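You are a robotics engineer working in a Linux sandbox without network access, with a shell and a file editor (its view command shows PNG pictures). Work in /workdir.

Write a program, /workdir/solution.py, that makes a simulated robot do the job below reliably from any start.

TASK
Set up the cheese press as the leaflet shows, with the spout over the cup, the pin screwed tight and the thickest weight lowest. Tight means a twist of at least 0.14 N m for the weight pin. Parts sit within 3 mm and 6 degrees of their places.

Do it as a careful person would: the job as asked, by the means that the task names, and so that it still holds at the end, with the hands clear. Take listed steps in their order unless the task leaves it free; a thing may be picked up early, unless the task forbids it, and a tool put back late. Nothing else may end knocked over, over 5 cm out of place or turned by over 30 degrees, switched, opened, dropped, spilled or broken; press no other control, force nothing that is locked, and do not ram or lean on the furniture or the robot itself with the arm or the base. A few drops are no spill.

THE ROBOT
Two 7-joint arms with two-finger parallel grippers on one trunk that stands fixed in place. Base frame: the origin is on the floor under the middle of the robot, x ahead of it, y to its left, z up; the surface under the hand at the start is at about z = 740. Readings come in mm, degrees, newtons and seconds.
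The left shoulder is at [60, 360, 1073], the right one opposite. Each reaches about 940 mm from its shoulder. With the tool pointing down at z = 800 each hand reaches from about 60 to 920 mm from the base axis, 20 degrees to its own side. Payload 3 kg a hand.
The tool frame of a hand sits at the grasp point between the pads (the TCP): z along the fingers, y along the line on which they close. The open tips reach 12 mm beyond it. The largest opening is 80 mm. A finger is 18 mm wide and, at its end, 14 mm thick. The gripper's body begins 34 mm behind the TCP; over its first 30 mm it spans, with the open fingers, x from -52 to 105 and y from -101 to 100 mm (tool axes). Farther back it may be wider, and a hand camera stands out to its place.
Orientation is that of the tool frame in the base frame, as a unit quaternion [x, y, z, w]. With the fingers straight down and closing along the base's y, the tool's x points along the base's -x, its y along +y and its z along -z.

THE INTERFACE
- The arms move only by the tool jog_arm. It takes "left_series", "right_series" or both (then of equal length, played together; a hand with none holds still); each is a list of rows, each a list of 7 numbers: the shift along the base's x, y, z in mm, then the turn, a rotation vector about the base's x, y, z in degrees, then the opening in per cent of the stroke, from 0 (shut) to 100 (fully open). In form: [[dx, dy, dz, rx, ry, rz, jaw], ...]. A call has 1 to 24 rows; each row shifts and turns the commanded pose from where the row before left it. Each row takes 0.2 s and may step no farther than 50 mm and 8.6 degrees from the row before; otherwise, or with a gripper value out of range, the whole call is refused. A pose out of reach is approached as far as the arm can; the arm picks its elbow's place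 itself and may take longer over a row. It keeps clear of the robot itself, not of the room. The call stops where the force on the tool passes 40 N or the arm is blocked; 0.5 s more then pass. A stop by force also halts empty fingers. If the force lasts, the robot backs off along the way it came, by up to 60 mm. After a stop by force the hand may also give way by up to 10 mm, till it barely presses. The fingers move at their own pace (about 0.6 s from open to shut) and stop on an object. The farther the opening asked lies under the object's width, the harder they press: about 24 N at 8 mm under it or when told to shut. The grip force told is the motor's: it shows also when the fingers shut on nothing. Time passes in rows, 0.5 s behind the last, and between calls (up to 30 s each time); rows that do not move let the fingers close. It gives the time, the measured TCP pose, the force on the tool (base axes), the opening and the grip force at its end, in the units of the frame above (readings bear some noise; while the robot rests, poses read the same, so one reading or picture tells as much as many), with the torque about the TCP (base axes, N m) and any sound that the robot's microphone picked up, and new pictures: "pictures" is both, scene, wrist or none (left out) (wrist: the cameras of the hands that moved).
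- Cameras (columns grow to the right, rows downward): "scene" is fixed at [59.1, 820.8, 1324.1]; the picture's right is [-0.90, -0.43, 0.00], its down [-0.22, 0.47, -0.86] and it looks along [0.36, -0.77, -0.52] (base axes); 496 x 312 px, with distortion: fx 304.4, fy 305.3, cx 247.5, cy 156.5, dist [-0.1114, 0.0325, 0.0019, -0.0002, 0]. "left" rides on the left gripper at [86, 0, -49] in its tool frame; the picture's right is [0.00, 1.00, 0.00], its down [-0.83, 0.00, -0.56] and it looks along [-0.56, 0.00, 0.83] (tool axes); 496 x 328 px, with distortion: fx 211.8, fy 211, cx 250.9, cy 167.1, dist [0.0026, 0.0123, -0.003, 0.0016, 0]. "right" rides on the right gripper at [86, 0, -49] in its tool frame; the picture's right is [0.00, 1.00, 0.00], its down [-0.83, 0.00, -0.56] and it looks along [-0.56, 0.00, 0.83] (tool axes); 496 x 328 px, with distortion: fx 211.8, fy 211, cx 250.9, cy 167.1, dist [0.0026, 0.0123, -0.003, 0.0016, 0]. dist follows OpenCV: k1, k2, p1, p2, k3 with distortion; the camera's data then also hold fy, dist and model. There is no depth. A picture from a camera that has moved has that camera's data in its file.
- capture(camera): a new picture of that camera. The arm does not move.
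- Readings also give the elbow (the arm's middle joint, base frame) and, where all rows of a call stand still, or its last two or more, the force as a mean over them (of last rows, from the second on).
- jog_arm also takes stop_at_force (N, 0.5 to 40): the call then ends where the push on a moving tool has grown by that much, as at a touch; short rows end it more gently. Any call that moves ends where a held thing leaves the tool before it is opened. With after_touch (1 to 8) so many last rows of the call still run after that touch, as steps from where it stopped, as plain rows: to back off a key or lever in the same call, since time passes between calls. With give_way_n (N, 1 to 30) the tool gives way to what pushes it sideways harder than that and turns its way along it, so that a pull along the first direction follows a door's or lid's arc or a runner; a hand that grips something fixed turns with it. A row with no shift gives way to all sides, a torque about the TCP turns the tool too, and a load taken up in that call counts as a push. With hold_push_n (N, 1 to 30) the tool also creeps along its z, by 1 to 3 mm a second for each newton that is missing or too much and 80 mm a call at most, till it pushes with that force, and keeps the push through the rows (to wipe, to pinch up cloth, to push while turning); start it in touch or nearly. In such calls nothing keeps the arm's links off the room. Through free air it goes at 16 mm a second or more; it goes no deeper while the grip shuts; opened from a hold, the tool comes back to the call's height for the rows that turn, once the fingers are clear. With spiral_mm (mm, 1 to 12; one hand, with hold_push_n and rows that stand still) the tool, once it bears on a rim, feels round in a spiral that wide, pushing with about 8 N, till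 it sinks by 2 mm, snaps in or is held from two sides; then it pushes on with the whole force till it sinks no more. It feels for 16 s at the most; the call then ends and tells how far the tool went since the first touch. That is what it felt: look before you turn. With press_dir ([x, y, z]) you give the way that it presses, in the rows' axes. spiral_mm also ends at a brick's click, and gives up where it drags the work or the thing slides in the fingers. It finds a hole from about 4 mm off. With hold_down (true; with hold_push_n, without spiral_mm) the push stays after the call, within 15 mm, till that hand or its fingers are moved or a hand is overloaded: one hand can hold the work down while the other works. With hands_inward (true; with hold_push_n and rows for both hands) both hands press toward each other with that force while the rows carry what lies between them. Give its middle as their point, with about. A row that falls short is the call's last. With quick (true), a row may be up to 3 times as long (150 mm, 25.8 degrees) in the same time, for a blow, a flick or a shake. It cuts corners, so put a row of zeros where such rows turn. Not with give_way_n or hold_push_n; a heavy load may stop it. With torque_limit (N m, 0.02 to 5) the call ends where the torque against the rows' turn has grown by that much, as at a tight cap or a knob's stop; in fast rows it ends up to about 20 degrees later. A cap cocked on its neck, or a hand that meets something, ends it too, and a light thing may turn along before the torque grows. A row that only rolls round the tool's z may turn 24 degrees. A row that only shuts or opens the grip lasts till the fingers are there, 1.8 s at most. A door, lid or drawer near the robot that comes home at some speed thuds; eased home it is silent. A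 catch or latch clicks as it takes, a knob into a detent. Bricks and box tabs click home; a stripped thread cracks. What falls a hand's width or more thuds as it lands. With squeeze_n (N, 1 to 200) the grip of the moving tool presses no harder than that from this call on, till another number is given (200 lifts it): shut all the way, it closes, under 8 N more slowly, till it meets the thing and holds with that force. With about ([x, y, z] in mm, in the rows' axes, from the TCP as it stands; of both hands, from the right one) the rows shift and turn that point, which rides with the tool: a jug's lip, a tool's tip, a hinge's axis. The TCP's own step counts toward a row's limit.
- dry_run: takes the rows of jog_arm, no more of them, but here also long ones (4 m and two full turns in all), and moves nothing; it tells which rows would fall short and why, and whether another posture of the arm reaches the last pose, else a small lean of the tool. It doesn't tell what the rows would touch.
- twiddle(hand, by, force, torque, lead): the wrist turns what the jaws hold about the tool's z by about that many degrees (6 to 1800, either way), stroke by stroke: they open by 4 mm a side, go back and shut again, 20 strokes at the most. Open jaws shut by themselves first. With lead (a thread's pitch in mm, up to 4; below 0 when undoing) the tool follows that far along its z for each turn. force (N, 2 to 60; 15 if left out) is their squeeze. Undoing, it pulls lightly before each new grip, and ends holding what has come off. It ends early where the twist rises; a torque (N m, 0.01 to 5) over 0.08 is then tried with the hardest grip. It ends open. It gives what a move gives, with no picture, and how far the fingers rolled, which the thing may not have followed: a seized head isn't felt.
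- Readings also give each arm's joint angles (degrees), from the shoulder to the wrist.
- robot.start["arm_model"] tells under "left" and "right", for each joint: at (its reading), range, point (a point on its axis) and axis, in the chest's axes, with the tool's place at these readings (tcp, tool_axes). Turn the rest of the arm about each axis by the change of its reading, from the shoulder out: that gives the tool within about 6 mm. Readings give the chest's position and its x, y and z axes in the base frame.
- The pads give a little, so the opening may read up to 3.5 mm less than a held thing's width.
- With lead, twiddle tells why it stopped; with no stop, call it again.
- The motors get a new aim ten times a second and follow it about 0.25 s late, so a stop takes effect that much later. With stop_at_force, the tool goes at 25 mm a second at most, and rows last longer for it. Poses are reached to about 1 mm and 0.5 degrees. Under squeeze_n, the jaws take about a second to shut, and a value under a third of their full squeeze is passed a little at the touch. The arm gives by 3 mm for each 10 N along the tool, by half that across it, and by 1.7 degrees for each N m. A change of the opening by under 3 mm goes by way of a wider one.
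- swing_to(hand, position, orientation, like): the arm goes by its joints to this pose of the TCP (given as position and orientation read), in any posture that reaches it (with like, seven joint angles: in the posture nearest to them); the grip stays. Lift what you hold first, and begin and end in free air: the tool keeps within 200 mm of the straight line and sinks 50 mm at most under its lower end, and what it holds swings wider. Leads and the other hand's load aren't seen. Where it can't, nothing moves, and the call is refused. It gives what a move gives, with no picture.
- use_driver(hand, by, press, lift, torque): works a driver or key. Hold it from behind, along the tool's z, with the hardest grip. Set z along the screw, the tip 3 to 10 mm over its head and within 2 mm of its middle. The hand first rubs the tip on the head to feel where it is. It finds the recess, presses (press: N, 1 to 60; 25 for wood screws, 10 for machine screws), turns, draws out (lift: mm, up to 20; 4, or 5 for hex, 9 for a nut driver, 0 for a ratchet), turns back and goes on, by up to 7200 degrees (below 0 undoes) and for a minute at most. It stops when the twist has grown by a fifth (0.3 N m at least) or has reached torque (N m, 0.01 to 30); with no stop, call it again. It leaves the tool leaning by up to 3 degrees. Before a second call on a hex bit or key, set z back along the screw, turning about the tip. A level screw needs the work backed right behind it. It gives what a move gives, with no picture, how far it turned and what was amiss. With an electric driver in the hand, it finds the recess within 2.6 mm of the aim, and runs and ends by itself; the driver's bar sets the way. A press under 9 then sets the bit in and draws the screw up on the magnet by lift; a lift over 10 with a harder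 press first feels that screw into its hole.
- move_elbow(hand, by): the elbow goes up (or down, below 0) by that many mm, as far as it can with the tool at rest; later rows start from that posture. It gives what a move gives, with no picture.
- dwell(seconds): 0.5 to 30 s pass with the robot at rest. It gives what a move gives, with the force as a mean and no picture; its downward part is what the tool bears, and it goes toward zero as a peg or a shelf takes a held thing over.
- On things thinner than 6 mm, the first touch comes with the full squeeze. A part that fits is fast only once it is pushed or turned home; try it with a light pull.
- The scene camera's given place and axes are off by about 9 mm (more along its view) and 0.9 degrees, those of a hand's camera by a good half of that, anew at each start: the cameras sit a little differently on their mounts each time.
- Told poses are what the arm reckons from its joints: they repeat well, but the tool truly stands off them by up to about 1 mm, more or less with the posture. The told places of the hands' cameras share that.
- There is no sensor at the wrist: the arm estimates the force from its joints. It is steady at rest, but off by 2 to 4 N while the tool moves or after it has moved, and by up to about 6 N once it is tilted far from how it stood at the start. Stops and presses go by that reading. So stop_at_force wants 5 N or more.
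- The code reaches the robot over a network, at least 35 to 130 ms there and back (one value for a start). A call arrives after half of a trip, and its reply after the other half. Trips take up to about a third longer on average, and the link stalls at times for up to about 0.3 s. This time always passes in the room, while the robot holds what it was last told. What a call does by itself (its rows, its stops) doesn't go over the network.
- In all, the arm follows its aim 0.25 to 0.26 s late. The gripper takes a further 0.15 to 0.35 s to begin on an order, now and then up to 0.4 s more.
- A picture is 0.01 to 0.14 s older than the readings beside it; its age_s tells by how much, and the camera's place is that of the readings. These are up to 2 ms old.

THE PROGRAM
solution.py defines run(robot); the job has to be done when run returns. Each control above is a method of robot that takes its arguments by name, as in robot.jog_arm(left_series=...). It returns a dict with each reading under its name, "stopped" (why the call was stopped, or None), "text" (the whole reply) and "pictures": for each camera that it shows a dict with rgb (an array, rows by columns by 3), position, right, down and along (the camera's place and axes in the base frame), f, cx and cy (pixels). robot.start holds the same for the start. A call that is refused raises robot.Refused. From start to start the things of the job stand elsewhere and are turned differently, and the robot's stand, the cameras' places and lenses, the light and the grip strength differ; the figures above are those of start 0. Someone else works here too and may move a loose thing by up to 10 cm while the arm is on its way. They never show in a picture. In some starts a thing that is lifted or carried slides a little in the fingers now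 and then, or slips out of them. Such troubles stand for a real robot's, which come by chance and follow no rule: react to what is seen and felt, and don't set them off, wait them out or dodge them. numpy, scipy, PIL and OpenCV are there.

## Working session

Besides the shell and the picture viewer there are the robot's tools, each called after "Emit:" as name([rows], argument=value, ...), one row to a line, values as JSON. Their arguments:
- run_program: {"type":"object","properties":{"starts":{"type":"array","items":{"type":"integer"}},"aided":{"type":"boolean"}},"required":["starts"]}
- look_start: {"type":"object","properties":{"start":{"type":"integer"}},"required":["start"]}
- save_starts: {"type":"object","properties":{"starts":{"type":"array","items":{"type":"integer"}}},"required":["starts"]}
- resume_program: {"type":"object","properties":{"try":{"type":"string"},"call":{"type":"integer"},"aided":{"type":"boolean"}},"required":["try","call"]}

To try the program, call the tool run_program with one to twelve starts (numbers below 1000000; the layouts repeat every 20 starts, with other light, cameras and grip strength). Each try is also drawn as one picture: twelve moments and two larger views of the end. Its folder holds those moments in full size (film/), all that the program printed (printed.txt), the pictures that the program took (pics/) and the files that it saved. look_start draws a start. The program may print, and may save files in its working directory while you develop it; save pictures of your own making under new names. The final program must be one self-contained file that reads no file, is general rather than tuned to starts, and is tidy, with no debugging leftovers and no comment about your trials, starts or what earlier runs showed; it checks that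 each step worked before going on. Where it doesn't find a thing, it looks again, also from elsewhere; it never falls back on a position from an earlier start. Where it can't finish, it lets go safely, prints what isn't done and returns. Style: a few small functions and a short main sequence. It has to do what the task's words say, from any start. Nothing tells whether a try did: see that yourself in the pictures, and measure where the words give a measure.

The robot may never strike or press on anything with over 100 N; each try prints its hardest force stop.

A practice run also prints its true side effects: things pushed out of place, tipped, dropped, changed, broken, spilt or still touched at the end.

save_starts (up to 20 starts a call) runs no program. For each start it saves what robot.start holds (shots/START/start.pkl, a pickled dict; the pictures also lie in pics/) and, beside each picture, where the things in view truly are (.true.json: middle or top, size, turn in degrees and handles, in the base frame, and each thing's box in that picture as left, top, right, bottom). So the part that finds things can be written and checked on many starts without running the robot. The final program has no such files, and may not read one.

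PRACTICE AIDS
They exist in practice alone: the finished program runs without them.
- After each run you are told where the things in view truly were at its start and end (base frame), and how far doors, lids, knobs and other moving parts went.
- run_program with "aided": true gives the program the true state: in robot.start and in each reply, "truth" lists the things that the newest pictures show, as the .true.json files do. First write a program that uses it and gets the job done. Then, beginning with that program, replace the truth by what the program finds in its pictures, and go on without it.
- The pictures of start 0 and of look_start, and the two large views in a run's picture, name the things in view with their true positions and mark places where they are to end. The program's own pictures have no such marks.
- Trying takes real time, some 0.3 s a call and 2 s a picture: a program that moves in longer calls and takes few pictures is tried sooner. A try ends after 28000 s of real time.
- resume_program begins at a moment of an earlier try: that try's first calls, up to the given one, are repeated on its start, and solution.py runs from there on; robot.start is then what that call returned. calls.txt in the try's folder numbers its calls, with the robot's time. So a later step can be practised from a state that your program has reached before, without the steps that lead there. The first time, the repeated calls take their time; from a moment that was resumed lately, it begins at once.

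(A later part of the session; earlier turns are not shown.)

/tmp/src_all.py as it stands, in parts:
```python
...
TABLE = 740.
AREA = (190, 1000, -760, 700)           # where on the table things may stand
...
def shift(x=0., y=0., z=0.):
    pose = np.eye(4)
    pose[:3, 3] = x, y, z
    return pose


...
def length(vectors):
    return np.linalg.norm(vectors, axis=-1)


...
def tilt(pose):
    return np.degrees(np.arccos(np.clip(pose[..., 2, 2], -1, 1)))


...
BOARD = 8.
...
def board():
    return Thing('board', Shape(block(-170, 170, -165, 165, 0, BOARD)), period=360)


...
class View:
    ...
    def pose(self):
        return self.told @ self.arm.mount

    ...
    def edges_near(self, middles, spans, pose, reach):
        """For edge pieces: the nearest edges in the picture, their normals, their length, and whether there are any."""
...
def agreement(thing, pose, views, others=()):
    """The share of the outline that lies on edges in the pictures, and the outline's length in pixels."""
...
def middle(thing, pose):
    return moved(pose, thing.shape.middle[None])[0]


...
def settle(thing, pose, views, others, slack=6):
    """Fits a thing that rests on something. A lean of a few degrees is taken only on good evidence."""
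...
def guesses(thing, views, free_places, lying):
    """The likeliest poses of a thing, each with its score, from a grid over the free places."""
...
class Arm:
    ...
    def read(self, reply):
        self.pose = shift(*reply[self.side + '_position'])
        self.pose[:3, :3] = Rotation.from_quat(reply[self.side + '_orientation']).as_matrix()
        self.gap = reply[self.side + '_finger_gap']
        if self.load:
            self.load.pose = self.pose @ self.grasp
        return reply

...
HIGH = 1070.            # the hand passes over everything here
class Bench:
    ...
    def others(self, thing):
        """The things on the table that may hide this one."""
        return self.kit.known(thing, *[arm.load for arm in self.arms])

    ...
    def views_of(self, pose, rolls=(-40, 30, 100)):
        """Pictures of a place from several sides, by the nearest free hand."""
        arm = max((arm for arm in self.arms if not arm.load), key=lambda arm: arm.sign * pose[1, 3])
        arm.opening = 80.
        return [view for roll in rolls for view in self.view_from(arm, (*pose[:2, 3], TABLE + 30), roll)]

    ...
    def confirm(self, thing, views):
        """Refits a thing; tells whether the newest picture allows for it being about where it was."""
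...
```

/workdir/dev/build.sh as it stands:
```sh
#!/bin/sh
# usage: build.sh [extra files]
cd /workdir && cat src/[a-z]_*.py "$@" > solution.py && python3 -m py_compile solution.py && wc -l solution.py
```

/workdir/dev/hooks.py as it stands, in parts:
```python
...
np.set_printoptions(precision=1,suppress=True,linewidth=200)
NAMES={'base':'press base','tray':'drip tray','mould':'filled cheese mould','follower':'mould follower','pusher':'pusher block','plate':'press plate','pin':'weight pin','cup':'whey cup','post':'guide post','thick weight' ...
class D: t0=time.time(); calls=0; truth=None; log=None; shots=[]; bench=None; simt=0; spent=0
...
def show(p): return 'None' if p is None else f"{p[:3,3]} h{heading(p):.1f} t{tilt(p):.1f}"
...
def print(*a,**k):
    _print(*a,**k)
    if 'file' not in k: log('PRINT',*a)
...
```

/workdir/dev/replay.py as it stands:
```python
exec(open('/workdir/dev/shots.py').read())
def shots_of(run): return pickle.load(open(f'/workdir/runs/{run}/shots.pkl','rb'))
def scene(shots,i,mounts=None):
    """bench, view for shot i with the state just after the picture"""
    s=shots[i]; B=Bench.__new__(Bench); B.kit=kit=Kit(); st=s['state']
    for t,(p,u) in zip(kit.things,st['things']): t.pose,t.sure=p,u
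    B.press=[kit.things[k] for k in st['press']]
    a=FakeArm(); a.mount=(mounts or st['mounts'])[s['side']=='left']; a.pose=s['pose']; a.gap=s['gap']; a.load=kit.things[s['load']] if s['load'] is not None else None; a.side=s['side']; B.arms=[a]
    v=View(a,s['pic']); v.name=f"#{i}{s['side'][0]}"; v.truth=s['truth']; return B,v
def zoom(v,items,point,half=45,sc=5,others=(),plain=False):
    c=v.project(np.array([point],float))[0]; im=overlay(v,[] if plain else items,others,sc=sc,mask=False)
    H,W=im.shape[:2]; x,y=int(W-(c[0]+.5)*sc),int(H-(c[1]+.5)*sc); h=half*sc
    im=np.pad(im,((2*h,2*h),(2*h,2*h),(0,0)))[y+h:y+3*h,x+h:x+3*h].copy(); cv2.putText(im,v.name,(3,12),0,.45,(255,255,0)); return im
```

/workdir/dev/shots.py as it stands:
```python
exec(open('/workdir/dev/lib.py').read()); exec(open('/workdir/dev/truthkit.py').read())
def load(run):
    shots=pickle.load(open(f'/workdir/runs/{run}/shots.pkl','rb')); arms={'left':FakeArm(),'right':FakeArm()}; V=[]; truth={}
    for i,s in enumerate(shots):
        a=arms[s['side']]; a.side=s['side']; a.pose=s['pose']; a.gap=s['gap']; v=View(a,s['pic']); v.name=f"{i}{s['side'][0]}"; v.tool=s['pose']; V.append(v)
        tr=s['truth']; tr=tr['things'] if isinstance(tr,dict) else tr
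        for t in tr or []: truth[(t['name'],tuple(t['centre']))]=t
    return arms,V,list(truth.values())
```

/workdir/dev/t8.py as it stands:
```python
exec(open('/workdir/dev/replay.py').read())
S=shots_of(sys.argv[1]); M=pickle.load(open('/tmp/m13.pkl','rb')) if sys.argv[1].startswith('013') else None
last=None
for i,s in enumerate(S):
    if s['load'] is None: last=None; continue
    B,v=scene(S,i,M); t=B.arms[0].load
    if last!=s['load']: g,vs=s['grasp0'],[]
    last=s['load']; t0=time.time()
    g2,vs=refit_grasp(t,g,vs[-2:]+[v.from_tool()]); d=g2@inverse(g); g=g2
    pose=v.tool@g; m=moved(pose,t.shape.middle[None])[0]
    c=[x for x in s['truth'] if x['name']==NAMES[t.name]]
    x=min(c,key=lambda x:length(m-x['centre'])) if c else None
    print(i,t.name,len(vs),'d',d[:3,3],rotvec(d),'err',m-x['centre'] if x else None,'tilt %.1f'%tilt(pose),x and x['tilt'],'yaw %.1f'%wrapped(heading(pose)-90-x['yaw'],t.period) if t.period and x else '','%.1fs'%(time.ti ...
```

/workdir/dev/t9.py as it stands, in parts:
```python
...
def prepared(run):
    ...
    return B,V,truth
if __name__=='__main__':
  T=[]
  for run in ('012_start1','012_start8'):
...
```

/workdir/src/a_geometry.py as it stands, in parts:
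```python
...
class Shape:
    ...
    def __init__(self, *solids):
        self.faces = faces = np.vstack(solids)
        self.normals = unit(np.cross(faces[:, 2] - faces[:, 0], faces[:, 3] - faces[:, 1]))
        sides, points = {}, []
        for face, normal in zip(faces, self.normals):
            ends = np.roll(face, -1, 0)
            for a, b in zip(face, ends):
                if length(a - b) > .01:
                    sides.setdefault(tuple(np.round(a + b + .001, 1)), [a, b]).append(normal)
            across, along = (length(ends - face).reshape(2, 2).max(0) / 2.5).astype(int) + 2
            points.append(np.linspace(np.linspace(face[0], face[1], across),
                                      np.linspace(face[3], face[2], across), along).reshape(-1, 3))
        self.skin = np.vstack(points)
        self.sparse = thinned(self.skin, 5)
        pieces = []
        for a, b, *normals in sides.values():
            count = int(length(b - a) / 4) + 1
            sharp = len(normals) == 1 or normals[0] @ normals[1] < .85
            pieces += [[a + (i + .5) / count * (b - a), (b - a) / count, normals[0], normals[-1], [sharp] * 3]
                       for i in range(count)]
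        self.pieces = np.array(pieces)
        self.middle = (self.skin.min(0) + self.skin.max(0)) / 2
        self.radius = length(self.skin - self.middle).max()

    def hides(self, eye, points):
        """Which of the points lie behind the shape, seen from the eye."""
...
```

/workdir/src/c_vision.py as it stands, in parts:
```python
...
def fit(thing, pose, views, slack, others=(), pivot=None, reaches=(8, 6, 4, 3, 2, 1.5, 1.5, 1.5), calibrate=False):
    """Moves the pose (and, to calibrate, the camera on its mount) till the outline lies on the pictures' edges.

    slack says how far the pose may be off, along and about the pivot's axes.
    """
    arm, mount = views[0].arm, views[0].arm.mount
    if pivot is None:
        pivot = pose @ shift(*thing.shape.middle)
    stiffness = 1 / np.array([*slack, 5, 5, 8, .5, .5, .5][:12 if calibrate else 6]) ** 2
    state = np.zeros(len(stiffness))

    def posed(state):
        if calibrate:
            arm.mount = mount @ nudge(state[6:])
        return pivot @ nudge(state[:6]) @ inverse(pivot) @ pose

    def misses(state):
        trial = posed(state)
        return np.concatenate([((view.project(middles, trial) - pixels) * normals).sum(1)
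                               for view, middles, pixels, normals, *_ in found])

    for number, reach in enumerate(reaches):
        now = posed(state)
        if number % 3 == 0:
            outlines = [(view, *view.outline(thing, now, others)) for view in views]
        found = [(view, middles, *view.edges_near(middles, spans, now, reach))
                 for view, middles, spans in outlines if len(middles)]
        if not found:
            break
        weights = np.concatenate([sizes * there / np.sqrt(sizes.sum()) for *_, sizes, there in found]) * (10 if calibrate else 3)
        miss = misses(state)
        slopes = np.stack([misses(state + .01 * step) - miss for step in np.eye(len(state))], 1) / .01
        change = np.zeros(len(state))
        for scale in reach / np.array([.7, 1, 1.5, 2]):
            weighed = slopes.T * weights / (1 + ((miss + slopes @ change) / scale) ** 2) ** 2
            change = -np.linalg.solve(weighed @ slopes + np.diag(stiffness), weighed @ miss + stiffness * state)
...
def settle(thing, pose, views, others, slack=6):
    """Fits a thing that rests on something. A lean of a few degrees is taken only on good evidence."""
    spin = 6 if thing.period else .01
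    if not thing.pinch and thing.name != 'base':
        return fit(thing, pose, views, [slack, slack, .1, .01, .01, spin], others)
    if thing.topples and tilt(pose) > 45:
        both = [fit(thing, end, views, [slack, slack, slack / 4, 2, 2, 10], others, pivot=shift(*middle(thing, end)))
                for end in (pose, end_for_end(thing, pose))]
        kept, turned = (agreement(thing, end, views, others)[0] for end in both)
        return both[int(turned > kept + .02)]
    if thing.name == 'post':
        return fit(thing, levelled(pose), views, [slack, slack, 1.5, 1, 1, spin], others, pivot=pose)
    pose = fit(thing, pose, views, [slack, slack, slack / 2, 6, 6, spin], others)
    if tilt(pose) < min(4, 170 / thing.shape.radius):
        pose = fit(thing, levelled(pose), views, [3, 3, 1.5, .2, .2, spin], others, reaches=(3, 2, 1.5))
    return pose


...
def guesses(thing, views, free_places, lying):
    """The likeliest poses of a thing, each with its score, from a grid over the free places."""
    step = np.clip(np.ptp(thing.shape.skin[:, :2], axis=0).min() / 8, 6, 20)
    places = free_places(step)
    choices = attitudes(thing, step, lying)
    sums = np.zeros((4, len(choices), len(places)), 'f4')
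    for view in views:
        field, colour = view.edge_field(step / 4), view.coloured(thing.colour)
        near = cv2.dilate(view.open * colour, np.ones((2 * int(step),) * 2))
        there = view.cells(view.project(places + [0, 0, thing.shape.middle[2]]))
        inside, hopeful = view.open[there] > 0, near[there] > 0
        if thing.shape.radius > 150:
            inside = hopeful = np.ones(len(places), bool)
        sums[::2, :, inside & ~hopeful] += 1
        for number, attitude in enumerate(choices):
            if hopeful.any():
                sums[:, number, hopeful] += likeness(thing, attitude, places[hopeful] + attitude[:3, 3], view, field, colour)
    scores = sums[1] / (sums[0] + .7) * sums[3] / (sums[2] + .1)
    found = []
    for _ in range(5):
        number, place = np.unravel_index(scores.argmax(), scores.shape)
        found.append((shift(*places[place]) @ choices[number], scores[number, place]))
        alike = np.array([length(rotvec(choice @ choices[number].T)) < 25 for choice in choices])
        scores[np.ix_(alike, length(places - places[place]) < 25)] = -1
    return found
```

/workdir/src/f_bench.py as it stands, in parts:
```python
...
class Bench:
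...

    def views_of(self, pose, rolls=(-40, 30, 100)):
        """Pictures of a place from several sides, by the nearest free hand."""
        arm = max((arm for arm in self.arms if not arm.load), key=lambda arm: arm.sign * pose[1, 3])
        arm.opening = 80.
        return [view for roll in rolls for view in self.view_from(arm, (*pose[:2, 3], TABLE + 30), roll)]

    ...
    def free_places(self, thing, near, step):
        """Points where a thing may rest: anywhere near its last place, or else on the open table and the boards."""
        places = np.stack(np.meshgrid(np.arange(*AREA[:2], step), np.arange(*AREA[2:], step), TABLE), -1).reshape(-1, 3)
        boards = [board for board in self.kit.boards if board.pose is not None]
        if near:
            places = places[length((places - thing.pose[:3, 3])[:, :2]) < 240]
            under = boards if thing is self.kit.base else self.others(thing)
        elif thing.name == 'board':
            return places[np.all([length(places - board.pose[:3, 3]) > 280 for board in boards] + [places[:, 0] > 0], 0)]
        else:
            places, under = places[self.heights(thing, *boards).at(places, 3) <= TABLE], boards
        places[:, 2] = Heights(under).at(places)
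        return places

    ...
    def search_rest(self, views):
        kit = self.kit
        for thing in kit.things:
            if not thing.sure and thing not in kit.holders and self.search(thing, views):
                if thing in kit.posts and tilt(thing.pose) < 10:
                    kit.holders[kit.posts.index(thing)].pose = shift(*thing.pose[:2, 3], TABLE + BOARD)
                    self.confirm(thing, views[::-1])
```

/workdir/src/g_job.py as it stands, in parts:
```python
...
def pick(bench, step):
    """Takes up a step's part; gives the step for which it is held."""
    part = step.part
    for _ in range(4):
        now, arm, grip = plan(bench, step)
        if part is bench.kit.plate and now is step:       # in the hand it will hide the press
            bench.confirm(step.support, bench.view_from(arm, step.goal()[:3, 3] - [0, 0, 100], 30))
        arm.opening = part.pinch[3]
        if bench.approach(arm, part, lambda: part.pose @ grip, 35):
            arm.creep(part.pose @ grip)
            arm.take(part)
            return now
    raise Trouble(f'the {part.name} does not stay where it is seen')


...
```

View /workdir/pics/v.png

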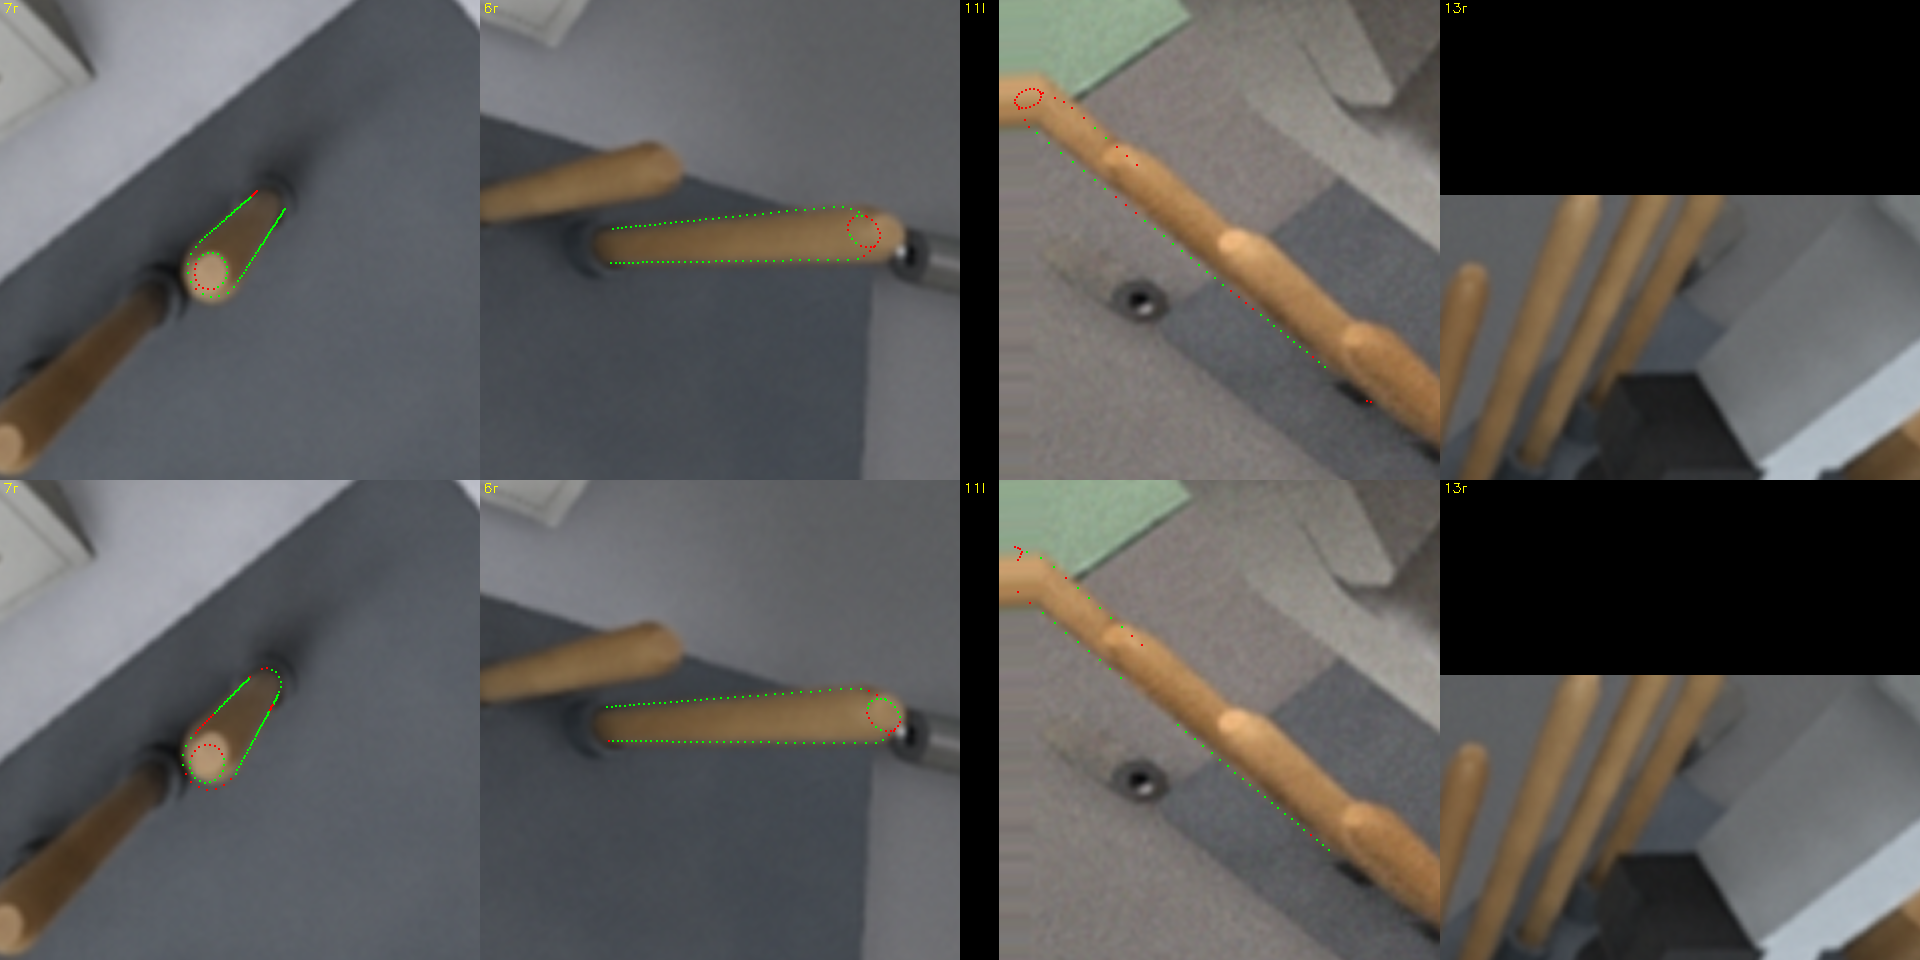

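```bash
cd /workdir && cat > dev/ed.py <<'E'
def sub(p,a,b):
    import glob
    p=glob.glob(f'/workdir/src/{p}_*.py')[0] if len(p)==1 else p
    s=open(p).read(); assert s.count(a)==1,(p,a,s.count(a)); open(p,'w').write(s.replace(a,b))
E
python3 - <<'E'
exec(open('/workdir/dev/ed.py').read())
sub('a',"        self.radius = length(self.skin - self.middle).max()\n","        self.radius = length(self.skin - self.middle).max()\n        self.width = np.ptp(self.skin[:, :2], axis=0).min()\n")
sub('c',"np.clip(np.ptp(thing.shape.skin[:, :2], axis=0).min() / 8, 6, 20)","np.clip(thing.shape.width / 8, 6, 20)")
sub('c',"""        found = [(view, middles, *view.edges_near(middles, spans, now, reach))
                 for view, middles, spans in outlines if len(middles)]
""","""        found = [(view, middles, *view.edges_near(middles, spans, now, min(reach, limit)))
                 for (view, middles, spans), limit in zip(outlines, limits) if len(middles)]
""")
sub('c',"""    state = np.zeros(len(stiffness))

    def posed""","""    state = np.zeros(len(stiffness))
    limits = [max(2, round(.35 * thing.shape.width * view.lens[0, 0] / length(view.pose[:3, 3] - middle(thing, pose))))
              for view in views]        # a search as wide as the thing would end on its highlights

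    def posed""")
sub('c',"[slack, slack, slack / 4, 2, 2, 10]","[slack, slack, .5, 1, 1, 10]")
sub('c',"[slack, slack, 1.5, 1, 1, spin], others, pivot=pose)","[slack, slack, .1, 1, 1, spin], others, pivot=pose)")
sub('f',"""                    kit.holders[kit.posts.index(thing)].pose = shift(*thing.pose[:2, 3], TABLE + BOARD)
                    self.confirm(thing, views[::-1])
""","""                    thing.pose = kit.holders[kit.posts.index(thing)].pose = shift(*thing.pose[:2, 3], TABLE + BOARD)
""")
sub('g',"""    part = step.part
    for _ in range(4):
        now, arm""","""    part = step.part
    if tilt(part.pose) > 45:        # only close pictures tell its ends apart
        bench.confirm(part, bench.views_of(part.pose, (-70, -10, 50, 110, 160), TABLE + 130))
    for _ in range(4):
        now, arm""")
sub('f',"def views_of(self, pose, rolls=(-40, 30, 100)):","def views_of(self, pose, rolls=(-40, 30, 100), z=HIGH):")
sub('f',"(*pose[:2, 3], TABLE + 30), roll)]","(*pose[:2, 3], TABLE + 30), roll, z)]")
E
OMP_NUM_THREADS=1 python3 dev/t7.py 012_start1 012_start8 | grep -E "post|pin|cup|pusher|start"; OMP_NUM_THREADS=1 python3 dev/t8.py 013_start18 | grep -E "post|pin" | cut -c1-110;  sh dev/build.sh dev/hooks.py
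```

```text
012_start1 60.60696744918823
post           d=[-0.38 -2.87  0.  ] tilt 0/0 yaw -0.0  0.60 854
post           d=[  6.52 -11.64   0.  ] tilt 0/0 yaw -0.0  0.57 1218
post           d=[-1.13 -0.84  0.  ] tilt 0/0 yaw -0.0  0.55 1842
post           d=[-2.25 -1.44  0.  ] tilt 0/0 yaw -0.0  0.53 2340
pusher         d=[-1.03 -2.05 -0.45] tilt 4/0 yaw 0.0  0.79 1439
cup            d=[-0.51 -2.68 -1.44] tilt 0/0 yaw -0.0  0.76 1227
pin            d=[-2.06  0.81 -0.33] tilt 90/90 yaw 0.0 axis [-0.04  1.    0.  ] 0.72 459
012_start8 64.26080298423767
post           d=[1.39 2.95 0.  ] tilt 0/0 yaw 0.0  0.77 1534
post           d=[0.24 4.19 0.  ] tilt 0/0 yaw 0.0  0.67 2467
post           d=[1.34 3.5  0.  ] tilt 0/0 yaw 0.0  0.66 901
post           d=[0.8  0.99 0.  ] tilt 0/0 yaw 0.0  0.67 2129
pusher         d=[ 0.71  0.26 -0.2 ] tilt 0/0 yaw 0.0  0.81 3023
cup            d=[-0.24  2.1   2.49] tilt 0/0 yaw -0.0  0.76 885
pin            d=[1.08 2.39 0.  ] tilt 90/90 yaw 0.0 axis [-0.01  1.   -0.  ] 0.75 618
25 post 1 d [0.22 0.5  0.87] [ 0.18 -2.34  0.  ] err [-0.04  0.52 -0.64] tilt 2.4 2  0.0s
26 post 2 d [-0.21 -0.14  0.05] [-0.06  0.07  0.  ] err [-0.61  0.67 -0.66] tilt 0.0 0  0.0s
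27 post 1 d [ 0.01 -0.31 -1.32] [-0.28  0.44  0.  ] err [0.02 0.79 0.28] tilt 1.2 1  0.0s
28 post 2 d [ 0.44 -0.15 -0.24] [-0.02 -0.05 -0.  ] err [ 0.21 -0.29  0.21] tilt 0.4 0  0.0s
29 post 1 d [ 0.32 -0.25 -1.83] [0.25 0.84 0.  ] err [-0.82 -0.48  0.95] tilt 1.5 1  0.0s
30 post 2 d [-0.17  0.29 -0.11] [ 0.01 -0.    0.  ] err [-0.63 -0.54  0.75] tilt 0.3 0  0.0s
35 post 1 d [0.64 0.64 0.64] [ 0.12 -2.67  0.  ] err [-0.21  0.31 -0.23] tilt 2.8 2  0.0s
36 post 2 d [ 0.41 -0.08 -0.19] [ 0.   -0.11  0.  ] err [-0.39  0.4   0.07] tilt 0.3 1  0.0s
37 post 3 d [ 0.45 -0.12 -0.25] [-0.07 -0.11  0.  ] err [-1.27 -0.16  0.13] tilt 0.1 1  0.0s
45 post 1 d [ 1.04 -0.04  0.94] [-0.02 -0.31 -0.  ] err [-0.93  1.22  1.02] tilt 0.3 0  0.0s
46 post 2 d [ 0.77  0.   -0.16] [-0.02 -0.25 -0.  ] err [-0.71  1.59  0.99] tilt 0.5 0  0.0s
47 post 3 d [ 0.09 -0.07 -0.16] [-0.    0.13 -0.  ] err [-0.91  1.24  0.15] tilt 0.2 0  0.1s
52 post 1 d [-0.14  0.33 11.85] [ 0.35 -3.03  0.  ] err [-1.15 -0.53  0.06] tilt 2.5 3  0.1s
53 post 2 d [ 0.82 -0.06 -0.6 ] [-0.11 -0.78 -0.  ] err [-0.63 -0.63  0.54] tilt 0.9 0  0.0s
54 post 3 d [-0.07  0.1   0.05] [ 0.01  0.05 -0.  ] err [-0.95 -0.09  0.5 ] tilt 0.1 1  0.0s
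96 pin 1 d [-0.14 -0.16  1.44] [-0.21  0.43  0.  ] err [ 0.58  0.5  -0.5 ] tilt 0.5 0  0.0s
97 pin 2 d [-0.2  -0.02  0.  ] [0.16 0.39 0.  ] err [ 0.62  0.68 -1.41] tilt 0.5 1  0.0s
1332 solution.py
```

```bash
cd /workdir && python3 - <<'E'
exec(open('/workdir/dev/ed.py').read())
sub('c',"[slack, slack, .1, 1, 1, spin], others, pivot=pose)","[slack, slack, .1, .4, .4, spin], others, pivot=pose)")
sub('f',"""                    thing.pose = kit.holders[kit.posts.index(thing)].pose = shift(*thing.pose[:2, 3], TABLE + BOARD)
""","""                    foot = shift(*middle(thing, thing.pose)[:2], TABLE + BOARD)
                    thing.pose = kit.holders[kit.posts.index(thing)].pose = foot
""")
E
OMP_NUM_THREADS=1 python3 dev/t7.py 012_start1 | grep -E "post|start"; sh dev/build.sh dev/hooks.py
```

```text
012_start1 63.10732102394104
post           d=[  7.47 -11.4    0.  ] tilt 0/0 yaw -0.0  0.55 1209
post           d=[ 0.82 -2.21  0.  ] tilt 0/0 yaw -0.0  0.80 832
post           d=[ 1.2  -1.34  0.  ] tilt 0/0 yaw -0.0  0.65 1831
post           d=[-0.3  -0.92  0.  ] tilt 0/0 yaw -0.0  0.67 2352
1333 solution.py
```

```bash
cd /workdir && cat > dev/t10.py <<'E'
exec(open('/workdir/dev/t9.py').read().split("if __name__=='__main__':\n  T=[]")[0])
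B,V,truth=prepared('012_start1'); kit=B.kit; V=V[:8]+V[8::2]
for t in kit.things[kit.things.index(kit.posts[0]):]: t.pose=None
t=kit.posts[0]; C=np.array([x['centre'] for x in truth if x['name']=='guide post'])
def err(p): d=middle(t,p)-C; k=length(d).argmin(); return k,d[k]
for p,s in guesses(t,V,functools.partial(B.free_places,t,False),False):
    q=settle(t,p,V,B.others(t),12); q2=settle(t,q,V,B.others(t),12); print('%.2f'%s,err(p),err(q),'%.2f %d'%agreement(t,q,V,B.others(t)),'%.1f'%tilt(q),err(q2),'%.2f %d'%agreement(t,q2,V,B.others(t)))
for c in C: print(c,'%.2f %d'%agreement(t,shift(*c)@shift(z=-86),V,B.others(t)))
E
OMP_NUM_THREADS=1 python3 dev/t10.py
```

```text
0.30 (np.int64(2), array([  5., -10.,  -8.])) (np.int64(2), array([  7.47, -11.4 ,  -8.  ])) 0.66 1184 0.4 (np.int64(2), array([  7.47, -11.4 ,  -8.  ])) 0.66 1184
0.25 (np.int64(3), array([ 0., -3., -8.])) (np.int64(3), array([ 0.5 , -1.82, -8.  ])) 0.65 897 0.6 (np.int64(3), array([ 0.49, -1.81, -8.  ])) 0.66 897
0.25 (np.int64(1), array([ 4., -5., -8.])) (np.int64(1), array([ 1.26, -1.37, -8.01])) 0.64 1722 0.9 (np.int64(1), array([ 1.2 , -1.35, -8.  ])) 0.64 1722
0.21 (np.int64(0), array([ 2.,  0., -8.])) (np.int64(0), array([-0.34, -0.93, -8.  ])) 0.59 1708 0.4 (np.int64(0), array([-0.47, -0.87, -7.99])) 0.59 1706
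0.17 (np.int64(3), array([ 12., -27.,  -8.])) (np.int64(3), array([  9.93, -22.65,  -8.  ])) 0.45 766 0.4 (np.int64(3), array([  9.41, -20.81,  -8.  ])) 0.44 777
[ 668. -196.  834.] 0.64 1743
[ 666. -251.  834.] 0.63 1741
[ 665. -306.  834.] 0.63 1236
[ 664. -361.  834.] 0.63 883
```

View /workdir/pics/v1.png

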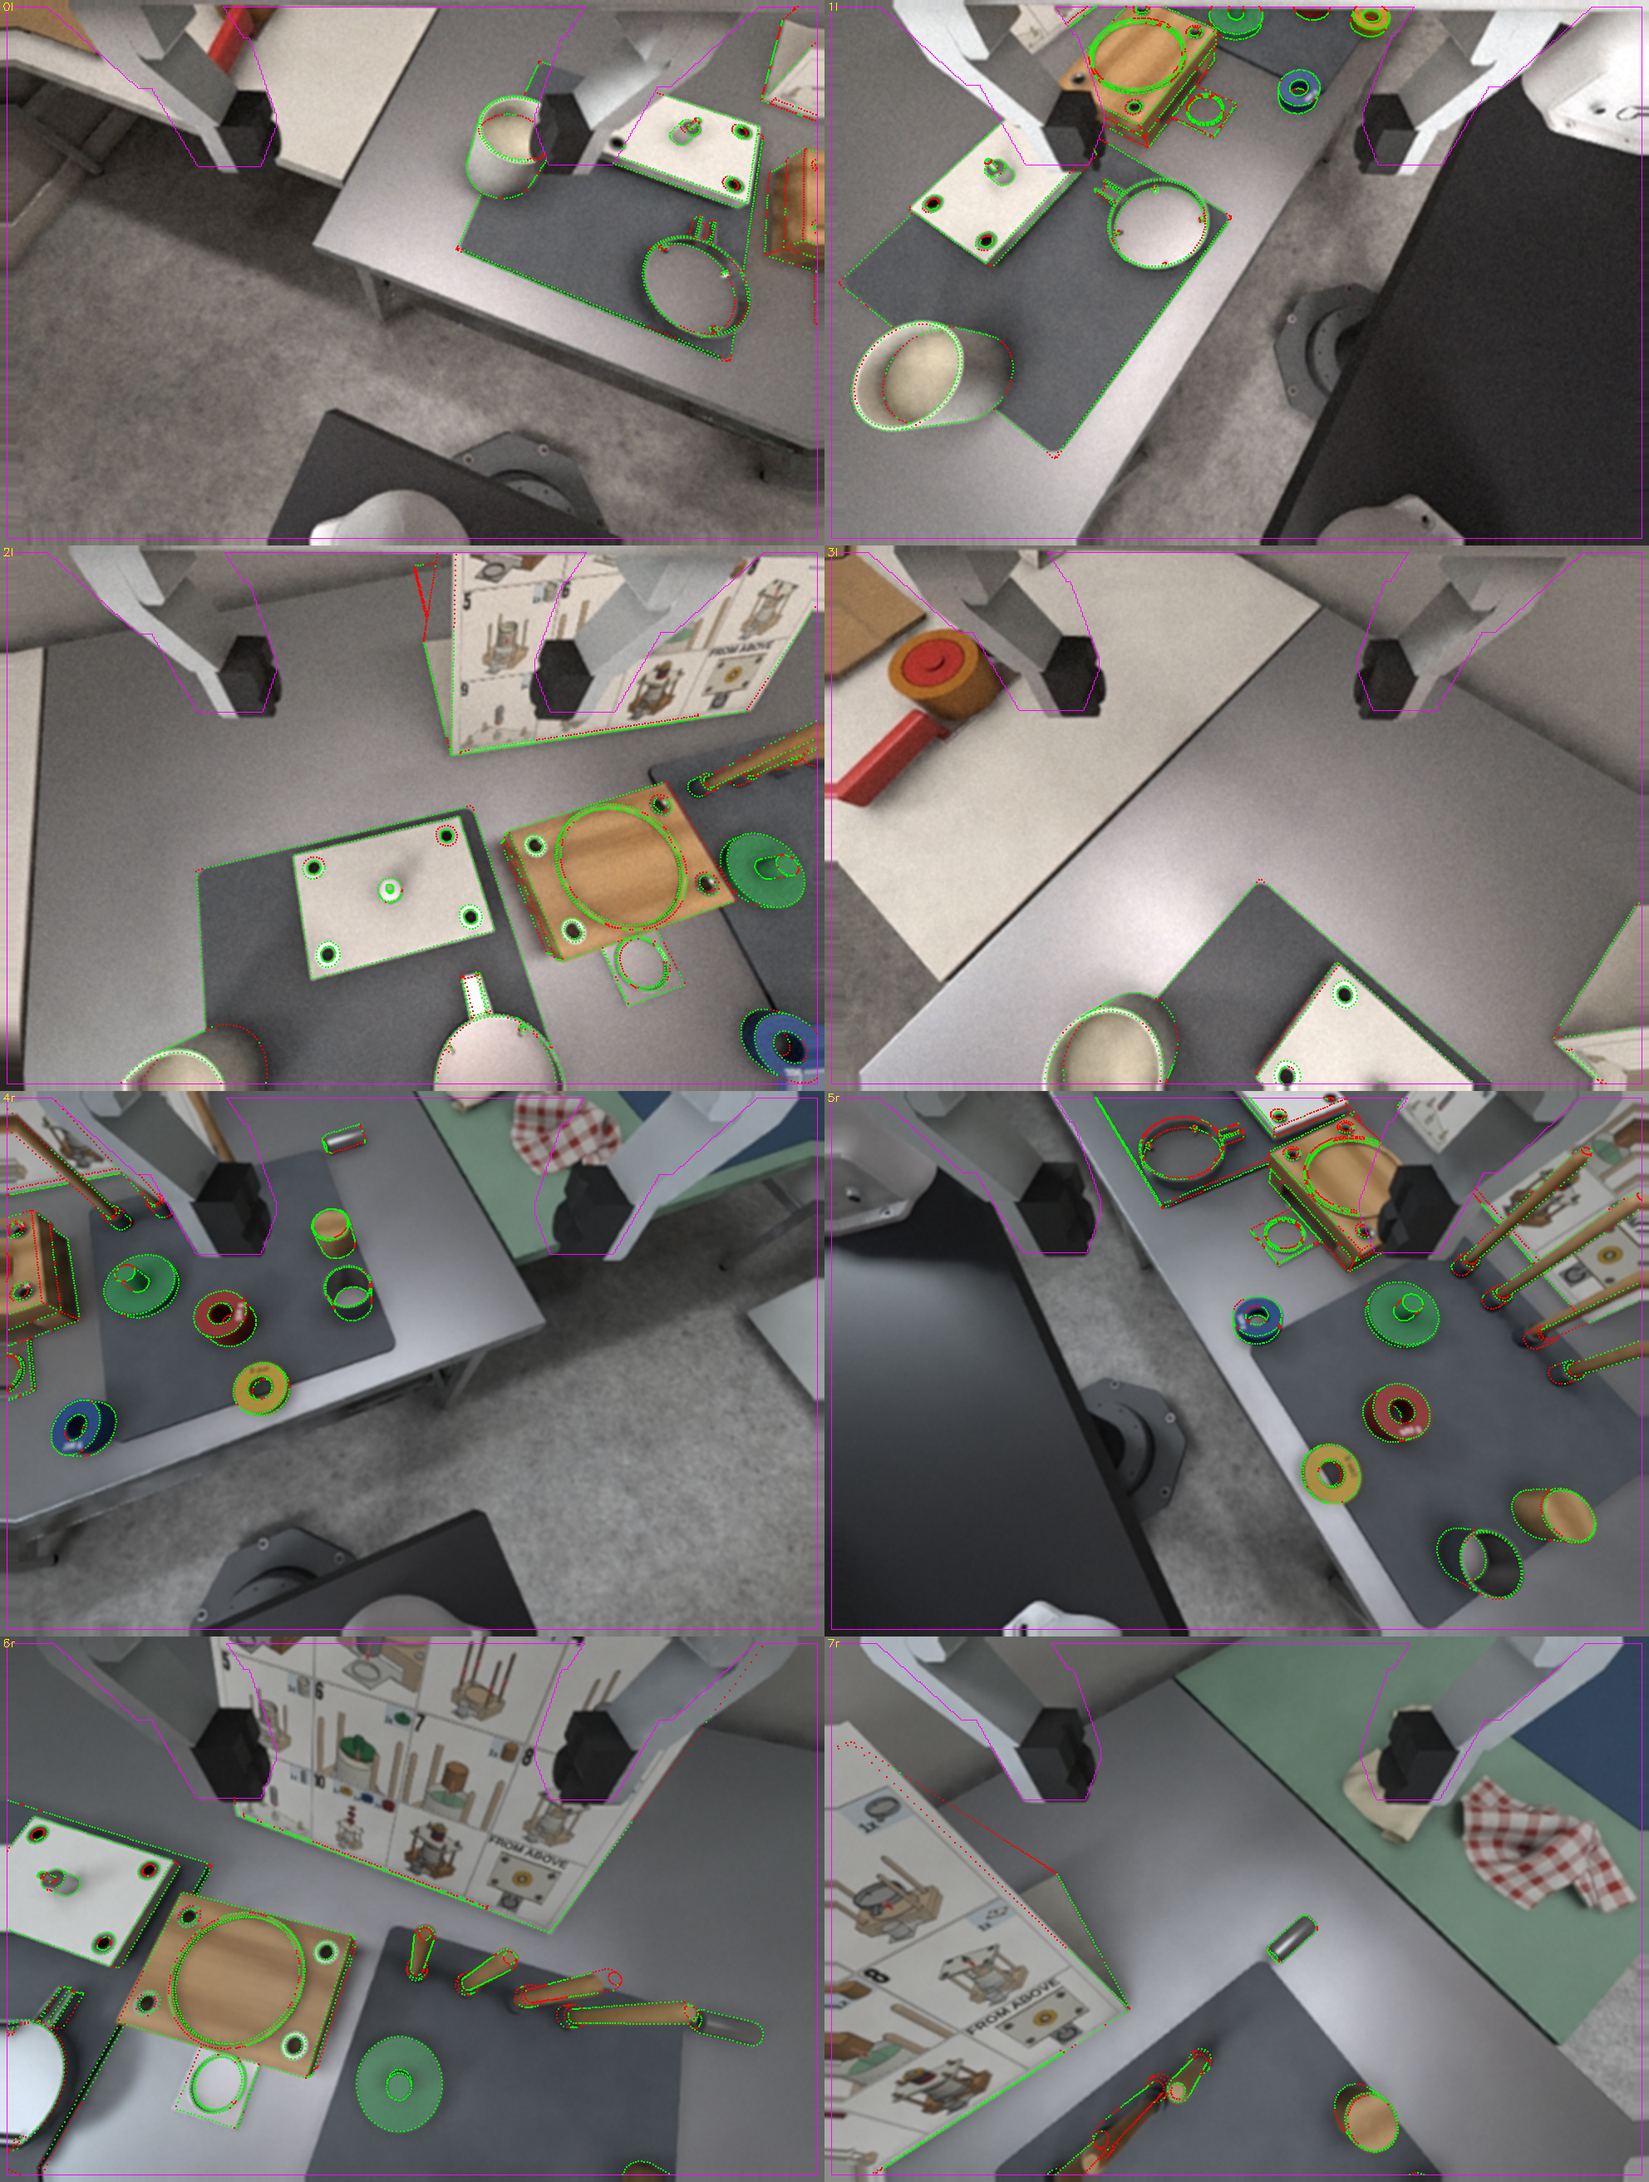

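```bash
cd /workdir && cat > dev/t10.py <<'E'
exec(open('/workdir/dev/t9.py').read().split("if __name__=='__main__':\n  T=[]")[0])
for run in ('012_start1','012_start8'):
  B,V,truth=prepared(run); kit=B.kit; V=V[:8]+V[8::2]
  print([(x['centre'],x['yaw']) for x in truth if x['name']=='parts board'],[show(b.pose) for b in kit.boards])
  for t in kit.things[3:]: t.pose=None
  t=kit.boards[1]
  for p,s in guesses(t,V,functools.partial(B.free_places,t,False),False):
    q=settle(t,p,V,B.others(t),12); print('%.2f'%s,show(p),show(q),'%.2f %d'%agreement(t,q,V,B.others(t)))
E
OMP_NUM_THREADS=1 python3 dev/t10.py
```

```text
[([559.0, 254.0, 748.0], -92.0), ([540.0, -313.0, 754.0], -91.0)] ['[559.34 253.47 739.96] h-2.1 t0.0', '[ 948.77 -112.18  740.03] h-6.3 t0.0']
0.35 [950. -80. 740.] h-2.1 t0.0 [951.66 -95.2  740.01] h-5.4 t0.0 0.61 2857
0.32 [ 490. -320.  740.] h-2.1 t0.0 [ 494.71 -312.66  739.99] h-1.2 t0.0 0.53 6070
0.30 [ 930. -180.  740.] h-7.0 t0.0 [ 941.03 -179.97  740.04] h-6.3 t0.0 0.64 3172
0.29 [ 930. -100.  740.] h-7.0 t0.0 [946.64 -99.69 739.98] h-6.5 t0.0 0.55 3754
0.29 [ 950. -120.  740.] h-7.0 t0.0 [ 948.77 -112.18  740.03] h-6.3 t0.0 0.70 3223
[([640.0, 332.0, 748.0], -96.0), ([642.0, -272.0, 754.0], -90.0)] ['[638.48 332.14 739.96] h-6.1 t0.0', '[ 643.06 -271.89  739.97] h0.3 t0.0']
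0.40 [ 610. -260.  740.] h-2.1 t0.0 [ 602.38 -272.08  739.99] h0.3 t0.0 0.65 6128
0.35 [ 570. -260.  740.] h-7.0 t0.0 [ 585.54 -271.84  740.01] h0.1 t0.0 0.59 6129
0.34 [ 590. -280.  740.] h-0.0 t0.0 [ 594.81 -272.22  739.98] h0.4 t0.0 0.63 6127
0.33 [ 650. -260.  740.] h-2.1 t0.0 [ 643.06 -271.89  739.97] h0.3 t0.0 0.82 5956
0.31 [ 710. -760.  740.] h-0.0 t0.0 [ 706.58 -775.05  739.99] h0.7 t0.0 0.68 1309
```

```bash
cd /workdir && python3 - <<'E'
exec(open('/workdir/dev/ed.py').read())
sub('f',"""        elif thing.name == 'board':
            return places[np.all([length(places - board.pose[:3, 3]) > 280 for board in boards] + [places[:, 0] > 0], 0)]
""","""        elif thing.name == 'board':
            room = np.minimum(places[:, :2] - AREA[::2], AREA[1::2] - places[:, :2]).min(1)
            return places[np.all([room > 150] + [length(places - board.pose[:3, 3]) > 280 for board in boards], 0)]
""")
sub('c',"    for _ in range(5):\n        number, place","    for _ in range(5 + 7 * (thing.name == 'board')):\n        number, place")
E
OMP_NUM_THREADS=1 python3 dev/t10.py; python3 - <<'E'
import json,numpy as np
L=[]
for s in range(20):
    th={}
    for c in ['scene','left','right']:
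        for t in json.load(open(f'/workdir/shots/{s}/pics/000_{c}.true.json'))['things']: th[(t['name'],tuple(t['centre']))]=t
    L+=[k[1] for k in th if 'board' in k[0]]
L=np.array(L); print(L.min(0),L.max(0),len(L))
E
```

```text
[([559.0, 254.0, 748.0], -92.0), ([540.0, -313.0, 754.0], -91.0)] ['[559.34 253.47 739.96] h-2.1 t0.0', '[ 948.77 -112.18  740.03] h-6.3 t0.0']
0.32 [ 490. -320.  740.] h-2.1 t0.0 [ 494.71 -312.66  739.99] h-1.2 t0.0 0.53 6070
0.29 [ 530. -320.  740.] h-2.1 t0.0 [ 539.16 -313.56  739.97] h-1.3 t0.0 0.71 5801
0.25 [ 510. -300.  740.] h-7.0 t0.0 [ 503.2  -312.8   739.99] h-1.2 t0.0 0.54 6153
0.21 [ 510. -340.  740.] h4.8 t0.0 [ 504.32 -321.95  739.99] h3.2 t0.0 0.31 5821
0.21 [ 590. -320.  740.] h-0.0 t0.0 [ 589.84 -314.71  740.  ] h-1.4 t0.0 0.47 5699
0.21 [ 470. -300.  740.] h-7.0 t0.0 [ 481.19 -311.9   740.01] h-1.6 t0.0 0.47 5973
0.20 [ 550. -300.  740.] h-0.0 t0.0 [ 539.17 -313.55  739.97] h-1.3 t0.0 0.71 5803
0.18 [ 490. -440.  740.] h9.7 t0.0 [ 495.31 -434.34  740.  ] h10.3 t0.0 0.21 5106
0.17 [ 510. -420.  740.] h9.7 t0.0 [ 513.17 -430.44  740.01] h10.2 t0.0 0.24 5060
0.17 [490. -80. 740.] h-7.0 t0.0 [494.82 -77.92 739.98] h-4.1 t0.0 0.33 5582
0.17 [ 550. -340.  740.] h4.8 t0.0 [ 539.17 -313.6   739.97] h-1.3 t0.0 0.71 5801
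0.17 [ 350. -320.  740.] h-0.0 t0.0 [ 341.1  -310.93  740.01] h-0.4 t0.0 0.32 5090
[([640.0, 332.0, 748.0], -96.0), ([642.0, -272.0, 754.0], -90.0)] ['[638.48 332.14 739.96] h-6.1 t0.0', '[ 643.06 -271.89  739.97] h0.3 t0.0']
0.40 [ 610. -260.  740.] h-2.1 t0.0 [ 602.38 -272.08  739.99] h0.3 t0.0 0.65 6128
0.35 [ 570. -260.  740.] h-7.0 t0.0 [ 585.54 -271.84  740.01] h0.1 t0.0 0.59 6129
0.34 [ 590. -280.  740.] h-0.0 t0.0 [ 594.81 -272.22  739.98] h0.4 t0.0 0.63 6127
0.33 [ 650. -260.  740.] h-2.1 t0.0 [ 643.06 -271.89  739.97] h0.3 t0.0 0.82 5956
0.31 [ 630. -280.  740.] h-0.0 t0.0 [ 643.06 -271.91  739.97] h0.3 t0.0 0.82 5956
0.25 [ 630. -240.  740.] h4.8 t0.0 [ 631.06 -247.38  740.  ] h10.9 t0.0 0.24 5750
0.24 [ 610. -600.  740.] h-2.1 t0.0 [ 603.85 -602.55  739.99] h0.4 t0.0 0.45 2352
0.22 [ 590. -240.  740.] h-7.0 t0.0 [ 592.95 -261.43  740.  ] h-3.9 t0.0 0.40 6393
0.22 [ 530. -260.  740.] h-7.0 t0.0 [ 524.05 -269.6   739.99] h-1.0 t0.0 0.36 6024
0.22 [ 550. -280.  740.] h-0.0 t0.0 [ 559.36 -272.47  739.99] h0.5 t0.0 0.49 6093
0.22 [ 670. -280.  740.] h-0.0 t0.0 [ 672.33 -271.7   739.99] h0.3 t0.0 0.49 5997
0.20 [610.   0. 740.] h-2.1 t0.0 [602.18   5.92 739.98] h-1.5 t0.0 0.33 6773
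[ 424. -422.  748.] [642. 345. 754.] 19
```

```bash
cd /workdir && sh dev/build.sh dev/hooks.py
```

```text
1334 solution.py
```

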